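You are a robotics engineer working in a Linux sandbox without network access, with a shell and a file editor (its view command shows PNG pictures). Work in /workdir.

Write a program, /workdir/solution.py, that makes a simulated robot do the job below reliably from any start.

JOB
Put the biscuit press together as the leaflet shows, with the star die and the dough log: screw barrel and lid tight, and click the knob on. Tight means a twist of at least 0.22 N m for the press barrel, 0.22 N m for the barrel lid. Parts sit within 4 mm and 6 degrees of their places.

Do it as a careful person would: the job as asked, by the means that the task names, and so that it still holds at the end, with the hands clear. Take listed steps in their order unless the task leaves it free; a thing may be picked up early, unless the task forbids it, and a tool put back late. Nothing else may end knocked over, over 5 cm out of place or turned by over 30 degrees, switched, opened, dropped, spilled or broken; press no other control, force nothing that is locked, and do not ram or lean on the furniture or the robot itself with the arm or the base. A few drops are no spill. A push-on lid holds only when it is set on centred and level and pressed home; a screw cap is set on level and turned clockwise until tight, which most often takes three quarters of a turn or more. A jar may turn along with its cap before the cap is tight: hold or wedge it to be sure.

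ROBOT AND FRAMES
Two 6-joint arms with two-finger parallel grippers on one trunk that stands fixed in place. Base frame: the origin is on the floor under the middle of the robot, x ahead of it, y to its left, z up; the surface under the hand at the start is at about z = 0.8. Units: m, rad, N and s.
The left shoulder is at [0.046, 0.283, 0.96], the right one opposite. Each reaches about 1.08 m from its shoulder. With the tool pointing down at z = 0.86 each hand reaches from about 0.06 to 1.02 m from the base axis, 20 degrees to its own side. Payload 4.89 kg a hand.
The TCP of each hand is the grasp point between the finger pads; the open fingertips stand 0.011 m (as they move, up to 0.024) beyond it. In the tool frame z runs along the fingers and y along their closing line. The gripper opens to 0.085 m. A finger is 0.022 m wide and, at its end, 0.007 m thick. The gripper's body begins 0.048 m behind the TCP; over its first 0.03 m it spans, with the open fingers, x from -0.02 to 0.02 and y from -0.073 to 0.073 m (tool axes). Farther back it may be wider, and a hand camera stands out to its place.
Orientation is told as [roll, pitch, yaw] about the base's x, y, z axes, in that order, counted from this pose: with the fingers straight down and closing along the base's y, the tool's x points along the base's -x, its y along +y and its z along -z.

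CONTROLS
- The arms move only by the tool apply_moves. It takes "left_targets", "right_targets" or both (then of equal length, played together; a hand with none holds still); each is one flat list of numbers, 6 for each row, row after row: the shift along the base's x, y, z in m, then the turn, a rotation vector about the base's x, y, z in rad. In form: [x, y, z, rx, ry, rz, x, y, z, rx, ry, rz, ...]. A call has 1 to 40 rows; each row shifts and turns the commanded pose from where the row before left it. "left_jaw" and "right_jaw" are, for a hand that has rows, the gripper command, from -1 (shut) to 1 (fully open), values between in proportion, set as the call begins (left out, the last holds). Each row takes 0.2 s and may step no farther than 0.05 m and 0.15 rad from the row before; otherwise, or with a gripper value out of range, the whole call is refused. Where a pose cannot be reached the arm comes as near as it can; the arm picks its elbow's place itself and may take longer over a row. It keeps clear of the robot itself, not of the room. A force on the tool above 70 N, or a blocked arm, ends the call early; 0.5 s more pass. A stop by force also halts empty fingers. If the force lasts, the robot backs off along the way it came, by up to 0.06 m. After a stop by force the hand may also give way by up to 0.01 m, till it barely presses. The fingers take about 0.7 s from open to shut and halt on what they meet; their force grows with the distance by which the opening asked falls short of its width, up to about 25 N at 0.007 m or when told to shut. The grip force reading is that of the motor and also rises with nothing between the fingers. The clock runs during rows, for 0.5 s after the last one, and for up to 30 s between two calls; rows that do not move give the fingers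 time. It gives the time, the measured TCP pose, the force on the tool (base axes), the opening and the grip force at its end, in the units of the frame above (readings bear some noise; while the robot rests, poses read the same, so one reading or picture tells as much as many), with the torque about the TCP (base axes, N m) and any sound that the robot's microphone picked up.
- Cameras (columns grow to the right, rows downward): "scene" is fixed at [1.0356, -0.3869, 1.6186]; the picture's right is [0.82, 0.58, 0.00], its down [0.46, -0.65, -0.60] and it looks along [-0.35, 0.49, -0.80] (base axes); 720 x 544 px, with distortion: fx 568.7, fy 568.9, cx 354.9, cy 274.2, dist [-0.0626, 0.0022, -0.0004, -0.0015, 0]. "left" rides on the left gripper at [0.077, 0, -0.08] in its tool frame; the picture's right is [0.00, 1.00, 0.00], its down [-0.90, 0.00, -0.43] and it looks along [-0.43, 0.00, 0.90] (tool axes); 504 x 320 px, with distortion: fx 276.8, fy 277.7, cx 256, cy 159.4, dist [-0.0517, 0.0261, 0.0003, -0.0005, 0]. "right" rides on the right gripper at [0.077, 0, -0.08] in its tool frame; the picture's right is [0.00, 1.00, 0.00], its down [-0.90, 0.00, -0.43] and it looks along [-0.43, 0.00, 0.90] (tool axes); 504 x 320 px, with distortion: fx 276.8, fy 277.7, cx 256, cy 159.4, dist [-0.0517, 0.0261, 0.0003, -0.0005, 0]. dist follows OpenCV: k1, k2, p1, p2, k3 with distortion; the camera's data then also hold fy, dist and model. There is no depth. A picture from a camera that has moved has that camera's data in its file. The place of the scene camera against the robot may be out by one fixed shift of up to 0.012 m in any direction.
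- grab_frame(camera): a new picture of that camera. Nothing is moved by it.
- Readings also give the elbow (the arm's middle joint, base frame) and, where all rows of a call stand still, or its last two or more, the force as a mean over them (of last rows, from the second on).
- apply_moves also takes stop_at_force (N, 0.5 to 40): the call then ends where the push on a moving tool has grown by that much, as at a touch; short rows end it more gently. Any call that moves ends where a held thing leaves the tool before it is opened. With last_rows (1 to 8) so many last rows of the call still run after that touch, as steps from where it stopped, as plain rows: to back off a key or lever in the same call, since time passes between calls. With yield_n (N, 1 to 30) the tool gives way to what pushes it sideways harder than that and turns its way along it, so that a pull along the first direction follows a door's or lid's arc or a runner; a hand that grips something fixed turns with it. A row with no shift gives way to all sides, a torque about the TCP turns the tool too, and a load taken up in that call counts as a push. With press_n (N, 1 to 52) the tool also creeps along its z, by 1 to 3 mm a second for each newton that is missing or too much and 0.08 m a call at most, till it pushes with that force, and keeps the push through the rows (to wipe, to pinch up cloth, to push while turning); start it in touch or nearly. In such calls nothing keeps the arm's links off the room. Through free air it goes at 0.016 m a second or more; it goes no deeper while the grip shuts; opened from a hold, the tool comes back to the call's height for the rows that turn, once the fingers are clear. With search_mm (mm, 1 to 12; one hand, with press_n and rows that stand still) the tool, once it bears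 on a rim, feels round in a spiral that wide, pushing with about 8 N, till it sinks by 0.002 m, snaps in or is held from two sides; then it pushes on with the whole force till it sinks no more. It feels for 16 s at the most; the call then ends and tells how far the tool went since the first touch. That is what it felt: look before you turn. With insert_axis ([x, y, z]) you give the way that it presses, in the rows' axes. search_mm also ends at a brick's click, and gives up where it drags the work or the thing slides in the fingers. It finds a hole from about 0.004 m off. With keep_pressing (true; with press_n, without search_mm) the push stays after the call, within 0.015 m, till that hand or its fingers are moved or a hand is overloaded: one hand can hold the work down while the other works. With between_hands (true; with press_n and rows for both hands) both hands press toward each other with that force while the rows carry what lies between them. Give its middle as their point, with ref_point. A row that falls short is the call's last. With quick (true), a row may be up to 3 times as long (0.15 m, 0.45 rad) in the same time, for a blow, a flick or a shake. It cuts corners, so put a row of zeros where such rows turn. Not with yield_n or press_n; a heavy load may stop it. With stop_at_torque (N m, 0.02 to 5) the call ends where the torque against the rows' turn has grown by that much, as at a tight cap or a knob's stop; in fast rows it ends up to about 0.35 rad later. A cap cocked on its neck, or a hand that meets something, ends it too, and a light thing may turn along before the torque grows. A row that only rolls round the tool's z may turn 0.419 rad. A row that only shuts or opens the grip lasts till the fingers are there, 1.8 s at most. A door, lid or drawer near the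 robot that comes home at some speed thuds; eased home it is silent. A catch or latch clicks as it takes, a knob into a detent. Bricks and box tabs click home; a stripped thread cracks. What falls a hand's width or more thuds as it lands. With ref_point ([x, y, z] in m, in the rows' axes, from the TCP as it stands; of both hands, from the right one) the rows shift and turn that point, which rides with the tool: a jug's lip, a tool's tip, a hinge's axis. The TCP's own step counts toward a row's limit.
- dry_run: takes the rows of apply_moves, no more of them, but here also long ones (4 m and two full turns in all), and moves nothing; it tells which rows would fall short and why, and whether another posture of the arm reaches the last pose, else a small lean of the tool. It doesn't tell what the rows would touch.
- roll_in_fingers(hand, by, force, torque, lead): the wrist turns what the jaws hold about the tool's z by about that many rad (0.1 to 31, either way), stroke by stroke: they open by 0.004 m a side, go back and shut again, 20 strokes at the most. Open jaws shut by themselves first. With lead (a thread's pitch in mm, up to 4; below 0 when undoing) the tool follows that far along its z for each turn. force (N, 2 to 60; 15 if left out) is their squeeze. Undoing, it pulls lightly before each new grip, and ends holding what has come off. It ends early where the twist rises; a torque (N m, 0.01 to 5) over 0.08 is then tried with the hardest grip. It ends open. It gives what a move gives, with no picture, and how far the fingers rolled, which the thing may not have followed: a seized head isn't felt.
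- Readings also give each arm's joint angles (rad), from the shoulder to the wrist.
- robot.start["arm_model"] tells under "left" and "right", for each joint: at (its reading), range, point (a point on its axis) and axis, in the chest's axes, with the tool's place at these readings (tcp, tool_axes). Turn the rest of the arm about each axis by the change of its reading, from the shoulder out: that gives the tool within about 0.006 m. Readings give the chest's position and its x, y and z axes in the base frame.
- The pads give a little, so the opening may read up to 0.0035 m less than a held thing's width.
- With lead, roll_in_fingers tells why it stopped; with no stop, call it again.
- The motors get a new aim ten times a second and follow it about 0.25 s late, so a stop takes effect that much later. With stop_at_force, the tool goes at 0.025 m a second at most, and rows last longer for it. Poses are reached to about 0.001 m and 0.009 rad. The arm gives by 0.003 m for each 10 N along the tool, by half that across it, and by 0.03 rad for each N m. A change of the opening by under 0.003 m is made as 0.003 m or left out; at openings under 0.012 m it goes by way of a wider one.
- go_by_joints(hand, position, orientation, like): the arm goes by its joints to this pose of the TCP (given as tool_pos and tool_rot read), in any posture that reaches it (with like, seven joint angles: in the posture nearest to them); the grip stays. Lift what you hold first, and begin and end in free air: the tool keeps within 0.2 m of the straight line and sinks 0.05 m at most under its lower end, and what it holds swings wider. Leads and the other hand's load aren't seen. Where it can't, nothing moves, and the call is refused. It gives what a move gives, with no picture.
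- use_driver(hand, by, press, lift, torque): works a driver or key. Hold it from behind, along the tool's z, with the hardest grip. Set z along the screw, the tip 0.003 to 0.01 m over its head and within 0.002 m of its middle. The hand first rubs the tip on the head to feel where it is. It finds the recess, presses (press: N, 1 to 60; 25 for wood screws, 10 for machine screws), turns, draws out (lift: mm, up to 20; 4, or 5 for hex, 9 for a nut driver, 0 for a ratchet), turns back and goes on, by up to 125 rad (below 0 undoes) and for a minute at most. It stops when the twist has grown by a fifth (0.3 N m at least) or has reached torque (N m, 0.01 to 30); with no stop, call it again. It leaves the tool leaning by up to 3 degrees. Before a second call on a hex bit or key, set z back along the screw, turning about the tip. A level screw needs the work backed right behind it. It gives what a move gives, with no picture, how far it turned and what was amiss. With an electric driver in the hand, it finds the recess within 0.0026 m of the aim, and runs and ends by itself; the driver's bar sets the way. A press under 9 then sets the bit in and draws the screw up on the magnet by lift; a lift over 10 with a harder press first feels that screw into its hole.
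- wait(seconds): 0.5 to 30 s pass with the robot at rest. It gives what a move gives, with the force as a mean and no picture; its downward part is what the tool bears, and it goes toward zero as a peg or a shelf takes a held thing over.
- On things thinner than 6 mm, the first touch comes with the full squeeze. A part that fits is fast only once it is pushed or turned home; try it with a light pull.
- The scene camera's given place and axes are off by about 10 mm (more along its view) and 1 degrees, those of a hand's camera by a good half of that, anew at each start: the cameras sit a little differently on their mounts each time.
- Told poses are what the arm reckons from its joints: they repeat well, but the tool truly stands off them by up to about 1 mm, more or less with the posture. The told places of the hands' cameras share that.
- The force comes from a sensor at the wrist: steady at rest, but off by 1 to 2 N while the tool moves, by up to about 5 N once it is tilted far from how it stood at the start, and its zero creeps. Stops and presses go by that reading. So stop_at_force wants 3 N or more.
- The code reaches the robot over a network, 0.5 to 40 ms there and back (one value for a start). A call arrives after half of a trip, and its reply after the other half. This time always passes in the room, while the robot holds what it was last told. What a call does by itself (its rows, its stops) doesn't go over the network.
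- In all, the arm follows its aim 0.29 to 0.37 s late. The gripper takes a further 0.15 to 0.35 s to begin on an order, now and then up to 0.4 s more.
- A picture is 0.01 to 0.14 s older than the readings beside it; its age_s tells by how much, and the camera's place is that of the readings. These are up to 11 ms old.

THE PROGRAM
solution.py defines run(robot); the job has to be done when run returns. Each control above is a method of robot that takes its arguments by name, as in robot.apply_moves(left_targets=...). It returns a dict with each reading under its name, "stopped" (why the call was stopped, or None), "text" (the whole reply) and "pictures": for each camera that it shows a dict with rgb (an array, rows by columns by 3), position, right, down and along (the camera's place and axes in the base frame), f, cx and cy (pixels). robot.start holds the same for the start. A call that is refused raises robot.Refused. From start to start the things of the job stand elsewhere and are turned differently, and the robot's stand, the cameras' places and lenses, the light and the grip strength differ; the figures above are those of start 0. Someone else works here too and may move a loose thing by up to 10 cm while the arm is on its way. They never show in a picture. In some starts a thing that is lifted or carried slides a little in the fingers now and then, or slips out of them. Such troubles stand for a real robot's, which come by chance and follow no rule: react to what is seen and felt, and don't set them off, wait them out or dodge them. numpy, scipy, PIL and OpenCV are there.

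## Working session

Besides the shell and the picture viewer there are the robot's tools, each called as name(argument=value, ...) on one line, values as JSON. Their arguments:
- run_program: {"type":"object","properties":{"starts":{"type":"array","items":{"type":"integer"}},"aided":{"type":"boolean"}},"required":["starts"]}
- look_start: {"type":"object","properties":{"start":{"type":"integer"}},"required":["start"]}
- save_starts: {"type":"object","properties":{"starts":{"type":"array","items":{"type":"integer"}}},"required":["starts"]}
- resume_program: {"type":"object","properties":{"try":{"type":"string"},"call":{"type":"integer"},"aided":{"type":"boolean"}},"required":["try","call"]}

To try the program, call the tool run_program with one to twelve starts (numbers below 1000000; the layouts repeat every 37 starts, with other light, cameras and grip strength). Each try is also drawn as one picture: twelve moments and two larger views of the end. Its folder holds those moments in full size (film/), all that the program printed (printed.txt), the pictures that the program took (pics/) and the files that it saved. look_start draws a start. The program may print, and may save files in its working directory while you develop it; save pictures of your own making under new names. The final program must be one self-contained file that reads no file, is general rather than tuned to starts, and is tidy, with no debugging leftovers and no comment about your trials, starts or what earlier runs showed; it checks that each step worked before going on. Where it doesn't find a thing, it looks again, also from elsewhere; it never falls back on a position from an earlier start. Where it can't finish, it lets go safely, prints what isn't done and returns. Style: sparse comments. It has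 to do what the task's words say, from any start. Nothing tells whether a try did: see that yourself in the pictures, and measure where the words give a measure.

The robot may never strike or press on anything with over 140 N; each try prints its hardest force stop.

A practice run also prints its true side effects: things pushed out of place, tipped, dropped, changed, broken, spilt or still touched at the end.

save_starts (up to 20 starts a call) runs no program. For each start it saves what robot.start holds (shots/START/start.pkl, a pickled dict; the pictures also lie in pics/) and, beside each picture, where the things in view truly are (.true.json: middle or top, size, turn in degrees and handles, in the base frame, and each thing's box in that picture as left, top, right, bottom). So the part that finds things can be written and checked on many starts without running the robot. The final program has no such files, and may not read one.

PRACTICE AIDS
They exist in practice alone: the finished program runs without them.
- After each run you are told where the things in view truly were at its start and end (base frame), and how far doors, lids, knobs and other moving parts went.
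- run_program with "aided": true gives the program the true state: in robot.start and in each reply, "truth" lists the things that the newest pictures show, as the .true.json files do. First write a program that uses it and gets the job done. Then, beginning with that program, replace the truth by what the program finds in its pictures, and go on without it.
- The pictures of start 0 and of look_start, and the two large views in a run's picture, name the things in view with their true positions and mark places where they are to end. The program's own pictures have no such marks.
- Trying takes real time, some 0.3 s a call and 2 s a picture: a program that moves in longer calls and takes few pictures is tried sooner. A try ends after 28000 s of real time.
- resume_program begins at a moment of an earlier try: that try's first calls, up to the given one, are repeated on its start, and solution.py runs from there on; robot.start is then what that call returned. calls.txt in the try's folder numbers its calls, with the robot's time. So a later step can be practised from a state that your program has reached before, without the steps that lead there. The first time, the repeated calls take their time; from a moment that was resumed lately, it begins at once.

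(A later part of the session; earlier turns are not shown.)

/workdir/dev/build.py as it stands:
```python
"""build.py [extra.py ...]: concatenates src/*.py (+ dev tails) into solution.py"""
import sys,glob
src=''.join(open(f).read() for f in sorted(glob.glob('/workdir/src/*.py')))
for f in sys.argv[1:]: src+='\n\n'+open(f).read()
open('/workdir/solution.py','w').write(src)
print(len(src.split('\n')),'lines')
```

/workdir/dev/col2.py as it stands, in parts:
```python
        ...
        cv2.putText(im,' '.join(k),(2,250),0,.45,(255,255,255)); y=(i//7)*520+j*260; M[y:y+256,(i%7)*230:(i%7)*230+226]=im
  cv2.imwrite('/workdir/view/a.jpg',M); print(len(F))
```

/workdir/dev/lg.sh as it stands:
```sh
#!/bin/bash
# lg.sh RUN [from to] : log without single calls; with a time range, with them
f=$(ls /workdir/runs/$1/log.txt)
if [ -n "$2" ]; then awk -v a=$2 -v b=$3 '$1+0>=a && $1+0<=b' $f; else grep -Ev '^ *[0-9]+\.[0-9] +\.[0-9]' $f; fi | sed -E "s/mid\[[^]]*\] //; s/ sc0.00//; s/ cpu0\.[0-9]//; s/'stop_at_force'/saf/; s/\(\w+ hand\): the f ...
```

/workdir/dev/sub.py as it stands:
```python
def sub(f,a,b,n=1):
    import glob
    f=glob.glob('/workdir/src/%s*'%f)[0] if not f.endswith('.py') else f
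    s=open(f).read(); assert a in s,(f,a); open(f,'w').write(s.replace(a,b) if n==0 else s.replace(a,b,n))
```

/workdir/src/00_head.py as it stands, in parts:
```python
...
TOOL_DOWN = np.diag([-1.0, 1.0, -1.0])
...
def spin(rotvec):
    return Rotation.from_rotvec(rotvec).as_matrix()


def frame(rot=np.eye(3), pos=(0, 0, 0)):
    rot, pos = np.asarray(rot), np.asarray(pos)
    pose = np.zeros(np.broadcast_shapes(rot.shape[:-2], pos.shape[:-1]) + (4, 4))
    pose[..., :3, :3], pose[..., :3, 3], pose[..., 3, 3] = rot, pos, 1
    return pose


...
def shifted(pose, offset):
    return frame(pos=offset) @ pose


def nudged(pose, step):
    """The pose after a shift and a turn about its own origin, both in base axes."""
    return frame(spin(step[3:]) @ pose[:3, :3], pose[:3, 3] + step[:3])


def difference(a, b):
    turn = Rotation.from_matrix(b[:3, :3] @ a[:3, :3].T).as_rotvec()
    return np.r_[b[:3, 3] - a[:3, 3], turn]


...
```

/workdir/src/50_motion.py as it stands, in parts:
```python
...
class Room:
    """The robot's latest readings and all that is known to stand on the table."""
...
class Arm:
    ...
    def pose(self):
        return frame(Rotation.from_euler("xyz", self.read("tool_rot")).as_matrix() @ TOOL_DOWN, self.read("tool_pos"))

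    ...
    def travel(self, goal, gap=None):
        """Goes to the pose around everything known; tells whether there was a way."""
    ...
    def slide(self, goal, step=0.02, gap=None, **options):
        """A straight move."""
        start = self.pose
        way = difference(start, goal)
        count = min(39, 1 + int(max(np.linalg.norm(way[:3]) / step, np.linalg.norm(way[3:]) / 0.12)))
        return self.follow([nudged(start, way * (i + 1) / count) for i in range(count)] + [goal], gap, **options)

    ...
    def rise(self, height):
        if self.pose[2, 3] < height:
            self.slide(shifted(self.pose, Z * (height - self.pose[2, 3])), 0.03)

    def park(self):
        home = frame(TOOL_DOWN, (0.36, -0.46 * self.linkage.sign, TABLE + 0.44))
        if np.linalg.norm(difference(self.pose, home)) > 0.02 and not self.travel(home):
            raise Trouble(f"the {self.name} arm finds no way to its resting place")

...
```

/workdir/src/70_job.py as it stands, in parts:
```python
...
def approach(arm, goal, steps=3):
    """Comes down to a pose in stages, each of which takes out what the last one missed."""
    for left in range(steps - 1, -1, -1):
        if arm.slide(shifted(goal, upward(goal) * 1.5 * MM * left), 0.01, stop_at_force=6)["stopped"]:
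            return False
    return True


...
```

```bash
cd /workdir; cat > dev/pics.py <<'E'
"""pics.py RUN call call ... : contact sheet of a run's pictures -> view/a.jpg"""
import sys,glob,cv2,numpy as np
ims=[]
run=sys.argv[1]
for a in sys.argv[2:]:
    if '_' in a: run=a; continue
    f=sorted(glob.glob('/workdir/runs/%s/pics/%03d_*.png'%(run,int(a)+1)) or glob.glob('/workdir/runs/%s/pics/%03d_*.png'%(run,int(a))))
    if not f: print('none',a); continue
    im=cv2.resize(cv2.imread(f[0]),(504,320)); im=np.uint8(255*(im/255)**.8); cv2.putText(im,run[4:]+' '+a,(5,15),0,.5,(0,255,255),1); ims.append(im)
c=min(3,len(ims)); M=np.zeros((320*((len(ims)+c-1)//c),504*c,3),np.uint8)
for i,m in enumerate(ims): M[320*(i//c):320*(i//c+1),504*(i%c):504*(i%c+1)]=m
cv2.imwrite('/workdir/view/a.jpg',M,[cv2.IMWRITE_JPEG_QUALITY,88])
E
ls runs/016_start2/pics | sed -n '30,44p' | tr '\n' ' '; for s in 16 22 31; do echo == $s; dev/lg.sh 016_start$s | grep -A28 "assemble log" | head -34 | grep -v "= stands" | head -22; done
```

```text
042_right.png 044_right.json 044_right.png 047_right.json 047_right.png 052_right.json 052_right.png 054_right.json 054_right.png 058_right.json 058_right.png 062_right.json 062_right.png 064_right.json 064_right.png == 16
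 419.0 > assemble log
 419.0 > locate log
 432.7 < locate log tilt0.0 sc0.71 ERR[0.4 -0.7 0.4] ttilt0
 439.4 < plan_move cost2.45 right tilt10 open55 lean-10 hold[7.1 0.0 56.6] cpu4.0
 439.4 > pick log
 450.6 = pick log tilt0.0 sc0.71 ERR[1.3 -0.3 1.0] ttilt0 agree0.71
 455.0 = pick log tilt0.0 sc0.71 ERR[1.3 -0.3 0.9] ttilt0 agree0.73
 458.9 < check_load log tilt0.6 ERR[0.9 1.4 0.5] ttilt1 hold[7.0 -0.4 56.9] lean-10.3 sc0.47
 458.9 < pick 
 458.9 > insert 
 466.3 < check_load log tilt0.1 ERR[-0.4 0.8 1.5] ttilt0 hold[6.4 0.9 56.8] lean-10.3 sc0.49
 468.0 < check_load log tilt0.0 ERR[-1.1 0.3 1.3] ttilt0 hold[6.4 0.9 56.9] lean-10.4 sc0.35
 468.0 = insert barrel tilt0.0 ERR[0.1 -0.8 -0.1] ttilt0 agree0.51
 479.7 ! insert the log is not in the fingers
 479.7 ! assemble the log is not in the fingers
 488.2 > survey 
 563.5 < survey 
 board tilt0.0 ERR[0.8 -0.5 0.0] ttilt0
 leaflet tilt0.0 sc0.72 ERR[20.0 -2.0 1.6] ttilt0
 stand tilt0.0 sc0.35 ERR[0.5 -0.7 -0.5] ttilt0
 die tilt0.0 ERR[0.5 -1.7 -0.4] ttilt0
 barrel tilt0.0 ERR[0.5 -0.7 -0.2] ttilt0
== 22
 410.7 > assemble log
 410.7 > locate log
 432.0 < locate log tilt0.0 sc0.63 ERR[-1.6 0.1 0.4] ttilt0
 438.5 < plan_move cost2.29 right tilt0 open55 lean0 hold[0.0 0.0 57.3] cpu7.3
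 438.5 > pick log
 453.5 = pick log tilt0.0 sc0.63 ERR[-1.9 0.4 1.2] ttilt0 agree0.84
 457.7 = pick log tilt0.0 sc0.63 ERR[-1.9 0.3 1.4] ttilt0 agree0.77
 461.2 ! pick the log is not in the fingers
 461.2 ! assemble the log is not in the fingers
 467.0 > survey 
 535.8 < survey 
 board tilt0.0 ERR[-1.5 0.3 0.0] ttilt0
 leaflet tilt0.0 sc0.74 ERR[17.7 -0.2 1.6] ttilt0
 stand tilt0.0 sc0.35 ERR[-1.4 -0.1 -0.5] ttilt0
 die tilt0.0 ERR[-2.4 -0.1 -0.4] ttilt0
 barrel tilt0.0 ERR[-1.4 -0.1 -0.2] ttilt0
 flower die tilt0.0 sc0.78 ERR[-1.7 -0.3 -0.2] ttilt0
 collar tilt49.9 sc0.60 ERR[-1.9 0.2 -2.3] ttilt49
 lid tilt0.0 sc0.45 ERR[-0.5 0.9 -0.6] ttilt0
 knob tilt0.0 sc0.62 ERR[-0.5 0.3 0.6] ttilt0
 ribbon die tilt22.0 sc0.48 ERR[-0.9 -1.0 11.3] ttilt0
 piston tilt26.7 sc0.53 ERR[-1.3 1.9 -8.6] ttilt25
== 31
 438.6 > assemble log
 438.6 > locate log
 452.0 < locate log tilt89.8 sc0.78 ERR[0.2 0.8 -2.2] ttilt90
 457.7 < plan_move none
 457.7 < plan_move cost3.50 right tilt30 open55 lean60 hold[-28.6 0.0 32.8] cpu6.2
 457.7 > pick log
 470.7 = pick log tilt89.6 sc0.78 ERR[0.5 2.2 -2.1] ttilt90 agree0.58
 475.3 = pick log tilt90.0 sc0.78 ERR[0.6 2.4 -2.1] ttilt90 agree0.78
 478.9 < check_load log tilt76.7 ERR[-0.5 -4.6 -5.7] ttilt90 hold[-27.9 -0.3 48.5] lean46.9 sc0.74
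 478.9 < pick 
 478.9 > set_down 
 484.1 < check_load log tilt0.6 ERR[-3.8 3.8 -12.4] ttilt167 hold[-29.6 -0.1 48.9] lean46.5 sc0.87
 489.0 > let_go log tilt0.2 ERR[-3.2 3.8 -13.1] ttilt166 rel[5.1 -120.4 -5.6]
 491.9 > locate log
 509.2 < locate log tilt0.0 sc0.71 ERR[-0.1 0.5 0.4] ttilt180
 514.8 < plan_move cost2.07 right tilt0 open55 lean0 hold[0.0 0.0 57.3] cpu4.4
 514.8 > pick log
 525.9 = pick log tilt0.0 sc0.71 ERR[6.3 51.6 1.5] ttilt180 agree0.00
 525.9 ! pick the log is no longer where it was
 525.9 > locate log
 565.2 < locate log tilt0.0 sc0.70 ERR[0.4 0.8 0.4] ttilt180 cpu1.6
 571.5 < plan_move cost2.22 right tilt0 open55 lean0 hold[0.0 0.0 57.3] cpu4.6
```

```bash
cd /workdir; dev/lg.sh 016_start16 466 480; dev/lg.sh 016_start22 457 462;  dev/lg.sh 016_start31 475 490; sed -i 's/int(a)+1)) or glob/int(a))) or glob/' dev/pics.py; n() { grep -E "^ *$2 +\.[0-9]+ pic" runs/016_start$1/log.txt | sed -E 's/.* \.([0-9]+) pic.*/\1/'; }; python3 dev/pics.py 016_start2 51 63 016_start16 $(n 16 468.0) $(n 16 479.7) 016_start22 $(n 22 461.2) 016_start31 $(n 31 478.9)
```

```text
 466.3 .158 r 32 [869.0 -37.1 1043.1] F [-0.2 -0.2 -0.4] g 35.4 
 466.3 .159 pic right
 466.3 < check_load log tilt0.1 ERR[-0.4 0.8 1.5] ttilt0 hold[6.4 0.9 56.8] lean-10.3 sc0.49
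 468.0 .160 r 4 [832.4 -46.6 1034.0] F [0.6 0.4 -0.4] g 35.4 
 468.0 .161 pic right
 468.0 < check_load log tilt0.0 ERR[-1.1 0.3 1.3] ttilt0 hold[6.4 0.9 56.9] lean-10.4 sc0.35
 468.0 = insert barrel tilt0.0 ERR[0.1 -0.8 -0.1] ttilt0 agree0.51
 469.5 .162 r 3 {saf: 6} [831.4 -49.0 1023.8] F [-0.1 -0.5 0.0] g 35.4 
 470.6 .163 r 2 {saf: 6} [831.7 -49.2 1022.6] F [-0.4 0.3 0.0] g 35.4 
 471.8 .164 r 2 {saf: 6} [832.0 -48.0 1021.4] F [-0.2 0.1 -0.3] g 35.4 
 474.7 .165 r 11 {saf: 3} [831.7 -48.8 1015.5] F [-0.6 -0.4 -0.3] g 35.4 
 476.3 .166 r 3 {saf: 6} [831.7 -48.8 999.8] F [0.4 0.2 0.4] g 35.4 
 477.4 .167 r 2 {saf: 6} [831.1 -48.6 997.8] F [-0.2 0.1 0.3] g 35.4 
 479.7 .168 r 8 {saf: 3} [831.2 -48.6 991.6] F [0.1 -0.4 -0.2] g 35.4 
 479.7 .169 pic right
 479.7 ! insert the log is not in the fingers
 479.7 ! assemble the log is not in the fingers
 457.7 .160 r 2 {saf: 6} [762.2 -90.0 870.4] F [0.4 0.4 -0.1] g 54.7 
 457.7 .161 pic right
 457.7 = pick log tilt0.0 sc0.63 ERR[-1.9 0.3 1.4] ttilt0 agree0.77
 459.4 .162 r 2 {'right_jaw': -0.188} [762.3 -90.0 870.6] F [0.4 0.3 0.6] g 35.3 
 461.2 .163 r 5 [762.0 -89.8 908.7] F [0.7 0.1 -0.7] g 34.4 ['stopped in row 5 (right hand): the held thing left the tool; the commanded pose is now the']
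 461.2 .164 pic right
 461.2 ! pick the log is not in the fingers
 461.2 ! assemble the log is not in the fingers
 475.3 .165 r 2 {saf: 6} [826.3 -322.9 834.1] F [0.2 0.5 -0.4] g 55.2 
 475.3 .166 pic right
 475.3 = pick log tilt90.0 sc0.78 ERR[0.6 2.4 -2.1] ttilt90 agree0.78
 476.8 .167 r 2 {'right_jaw': -0.188} [826.3 -322.9 834.2] F [0.4 0.4 0.3] g 34.8 
 478.9 .168 r 7 [826.1 -322.9 888.4] F [0.1 -0.6 -1.3] g 34.8 
 478.9 .169 pic right
 478.9 < check_load log tilt76.7 ERR[-0.5 -4.6 -5.7] ttilt90 hold[-27.9 -0.3 48.5] lean46.9 sc0.74
 478.9 < pick 
 478.9 > set_down 
 484.1 .170 r 21 [726.9 -211.2 890.0] F [-3.1 1.4 -1.7] g 34.8 
 484.1 .171 pic right
 484.1 < check_load log tilt0.6 ERR[-3.8 3.8 -12.4] ttilt167 hold[-29.6 -0.1 48.9] lean46.5 sc0.87
 485.3 .172 r 2 [725.7 -211.0 875.5] F [-3.0 1.7 -1.1] g 34.8 
 489.0 .173 r 15 {saf: 3} [725.3 -211.1 861.5] F [-2.4 2.1 -0.8] g 34.8 
 489.0 > let_go log tilt0.2 ERR[-3.2 3.8 -13.1] ttilt166 rel[5.1 -120.4 -5.6]
none 51
none 63
none 161
none 164
```

```bash
cd /workdir; sed -i 's/int(a))) or glob/int(a)+1)) or glob/' dev/pics.py;  python3 dev/pics.py 016_start2 51 63 016_start16 161 169 016_start22 164 016_start31 169; ls runs/016_start16/pics | wc -l
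```

```text
none 161
none 164
266
```

View /workdir/view/a.jpg

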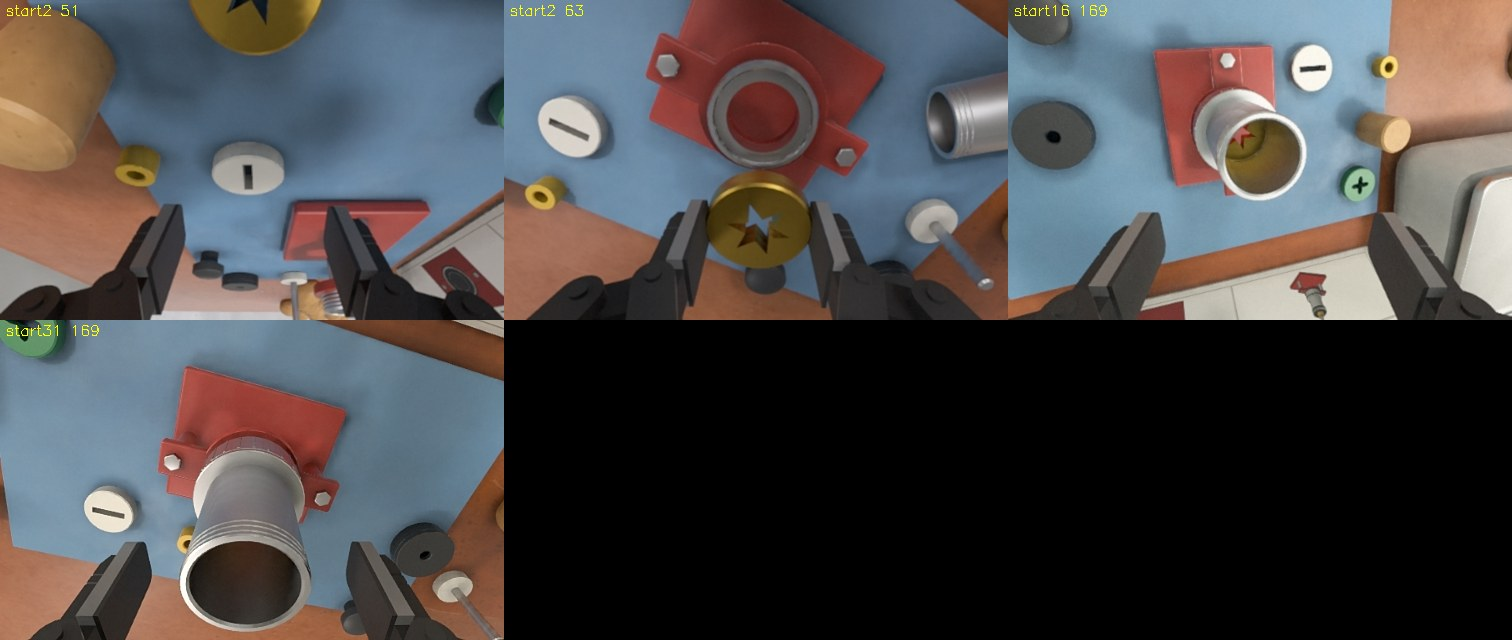

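```bash
cd /workdir; cat > dev/rec.py <<'E'
import pickle,glob,cv2,numpy as np
def record(run):
    rec=pickle.load(open('/workdir/runs/%s/rec.pkl'%run,'rb'))
    files=[f for f in sorted(glob.glob('/workdir/runs/%s/pics/*.png'%run),key=lambda f:int(f.split('/')[-1].split('_')[0])) if not f.split('/')[-1].startswith('000_')]
    calls=[i for i,r in enumerate(rec) if r[0]=='grab_frame']
    assert len(files)==len(calls),(len(files),len(calls))
    return rec,dict(zip(calls,files))
E
cat > dev/pics.py <<'E'
"""pics.py RUN call call ... : contact sheet of a run's pictures -> view/a.jpg"""
import sys; from rec import *
ims=[]
for a in sys.argv[1:]:
    if '_' in a: run=a; _,F=record(run); continue
    im=cv2.resize(cv2.imread(F[int(a)]),(504,320)); im=np.uint8(255*(im/255)**.8); cv2.putText(im,run[4:]+' '+a,(5,15),0,.5,(0,255,255),1); ims.append(im)
c=min(3,len(ims)); M=np.zeros((320*((len(ims)+c-1)//c),504*c,3),np.uint8)
for i,m in enumerate(ims): M[320*(i//c):320*(i//c+1),504*(i%c):504*(i%c+1)]=m
cv2.imwrite('/workdir/view/a.jpg',M,[cv2.IMWRITE_JPEG_QUALITY,88])
E
python3 dev/pics.py 016_start2 51 63 016_start16 161 169 016_start22 164 016_start31 169
```

```text
(no output)
```

View /workdir/view/a.jpg

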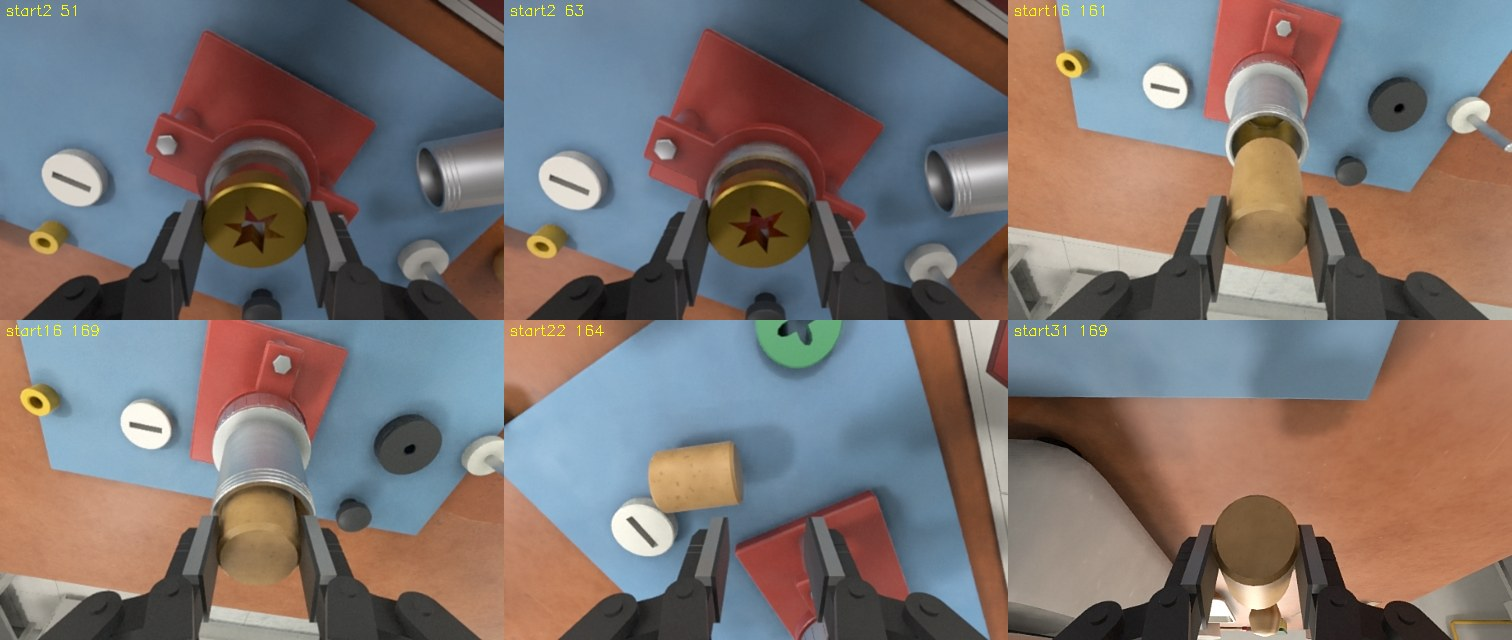

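```bash
cd /workdir
cat > dev/x_settle.py <<'E'
def run(robot):
    room=Room(robot); rng=np.random.default_rng(0)
    for a in room.arms: a.rise(1.16); a.park()
    res={}
    for arm in room.arms:
      for i in range(9):
        tilt=spin(Y*rng.uniform(-.4,0)); goal=frame(spin(Z*(-.5*-arm.linkage.sign+rng.uniform(-.5,.5)))@tilt@TOOL_DOWN,(rng.uniform(.62,.76),rng.uniform(-.1,.1),1.12))
        for kind in 'ABCD':
            if not arm.travel(shifted(goal,[.03,.02,.05])): continue
            arm.travel(shifted(goal,Z*.012)); n=3
            if kind=='A': approach(arm,goal)
            else:
                gain={'B':.6,'C':.6,'D':1}[kind]
                arm.slide(shifted(goal,Z*.004),.01,stop_at_force=6)
                for n in range(2,8):
                    d=difference(arm.pose,goal)
                    if np.hypot(*d[:2])<.0003 and (n>2 or kind!='C'): break
                    d[[0,1,3,4,5]]*=gain; d[2]=-.0007
                    arm.slide(nudged(arm.pose,d),.01,stop_at_force=6)
            e0=difference(arm.pose,goal)
            arm.slide(shifted(goal if kind=='A' else frame(arm.pose[:3,:3],[*arm.pose[:2,3],goal[2,3]]),-Z*.003),.0007,stop_at_force=3)
            e=difference(arm.pose,goal); res.setdefault(kind,[]).append([np.hypot(*e0[:2])*1000,np.hypot(*e[:2])*1000,np.degrees(np.hypot(*e[3:5])),n])
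      arm.park()
    for k,v in res.items(): print(k,len(v),np.mean(v,0).round(2),np.max(v,0).round(2))
E
python3 dev/build.py dev/x_settle.py
```

```text
1610 lines
```

run_program(starts=[2], aided=true)

```text
start 2: the program ran to its end; ended at 595 s after 447 calls; force stops 0; side effects: none; picture: runs/017_start2/film.png
truly, at the start (base frame, m): biscuit press stand middle [0.71, 0.12, 0.849], turned 90.0 degrees; star die middle [0.794, -0.106, 0.816], turned -107.0 degrees; chilled dough log middle [0.875, -0.078, 0.837], turned 71.0 degrees; press piston middle [0.74, 0.305, 0.849], turned 90.0 degrees; stop collar middle [0.869, -0.003, 0.82], turned 149.0 degrees; press barrel middle [0.647, 0.274, 0.842], turned -50.0 degrees; barrel lid middle [0.823, 0.32, 0.82], turned 65.0 degrees; press knob middle [0.854, 0.199, 0.826], turned 4.0 degrees; weighing scale middle [0.562, -0.3, 0.858], turned -90.0 degrees; flower die middle [0.655, -0.06, 0.818], turned 90.0 degrees; scale tare key middle [0.434, -0.34, 0.865], slid to -0.0 (shut 0.0, open 0.002); press leaflet middle [0.475, 0.11, 0.933], turned 90.0 degrees; scale power key middle [0.434, -0.391, 0.865], slid to -0.0 (shut 0.0, open 0.002); dough block middle [0.43, 0.392, 0.811]; dough block middle [0.525, 0.409, 0.811]; rough dough lump middle [0.43, 0.475, 0.814]
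truly, at the end (base frame, m): biscuit press stand middle [0.71, 0.12, 0.849], turned 90.0 degrees; star die middle [0.794, -0.106, 0.816], turned -107.0 degrees; chilled dough log middle [0.875, -0.078, 0.837], turned 71.0 degrees; press piston middle [0.74, 0.305, 0.849], turned 90.0 degrees; stop collar middle [0.869, -0.003, 0.82], turned 149.0 degrees; press barrel middle [0.647, 0.274, 0.842], turned -50.0 degrees; barrel lid middle [0.823, 0.32, 0.82], turned 65.0 degrees; press knob middle [0.854, 0.199, 0.826], turned 4.0 degrees; scale power key middle [0.434, -0.391, 0.865], slid to -0.0 (shut 0.0, open 0.002); scale tare key middle [0.434, -0.34, 0.865], slid to -0.0 (shut 0.0, open 0.002); rough dough lump middle [0.43, 0.475, 0.814]; dough block middle [0.43, 0.392, 0.811]; dough ball middle [0.447, 0.559, 0.819]
truly, parts that move: scale tare key slides from 0 (shut) to 2 (open) mm: -0 at the start, -0 to -0 on the way, -0 at the end; scale power key slides from 0 (shut) to 2 (open) mm: -0 at the start, -0 to -0 on the way, -0 at the end
A 15 [0.47 0.47 0.27 3.  ] [1.09 0.96 0.49 3.  ]
B 15 [0.32 0.38 0.28 5.6 ] [0.9  1.05 0.59 7.  ]
C 15 [0.3  0.32 0.31 5.47] [0.8  0.84 0.5  7.  ]
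D 15 [0.4  0.48 0.21 5.07] [0.97 0.91 0.43 7.  ]
```

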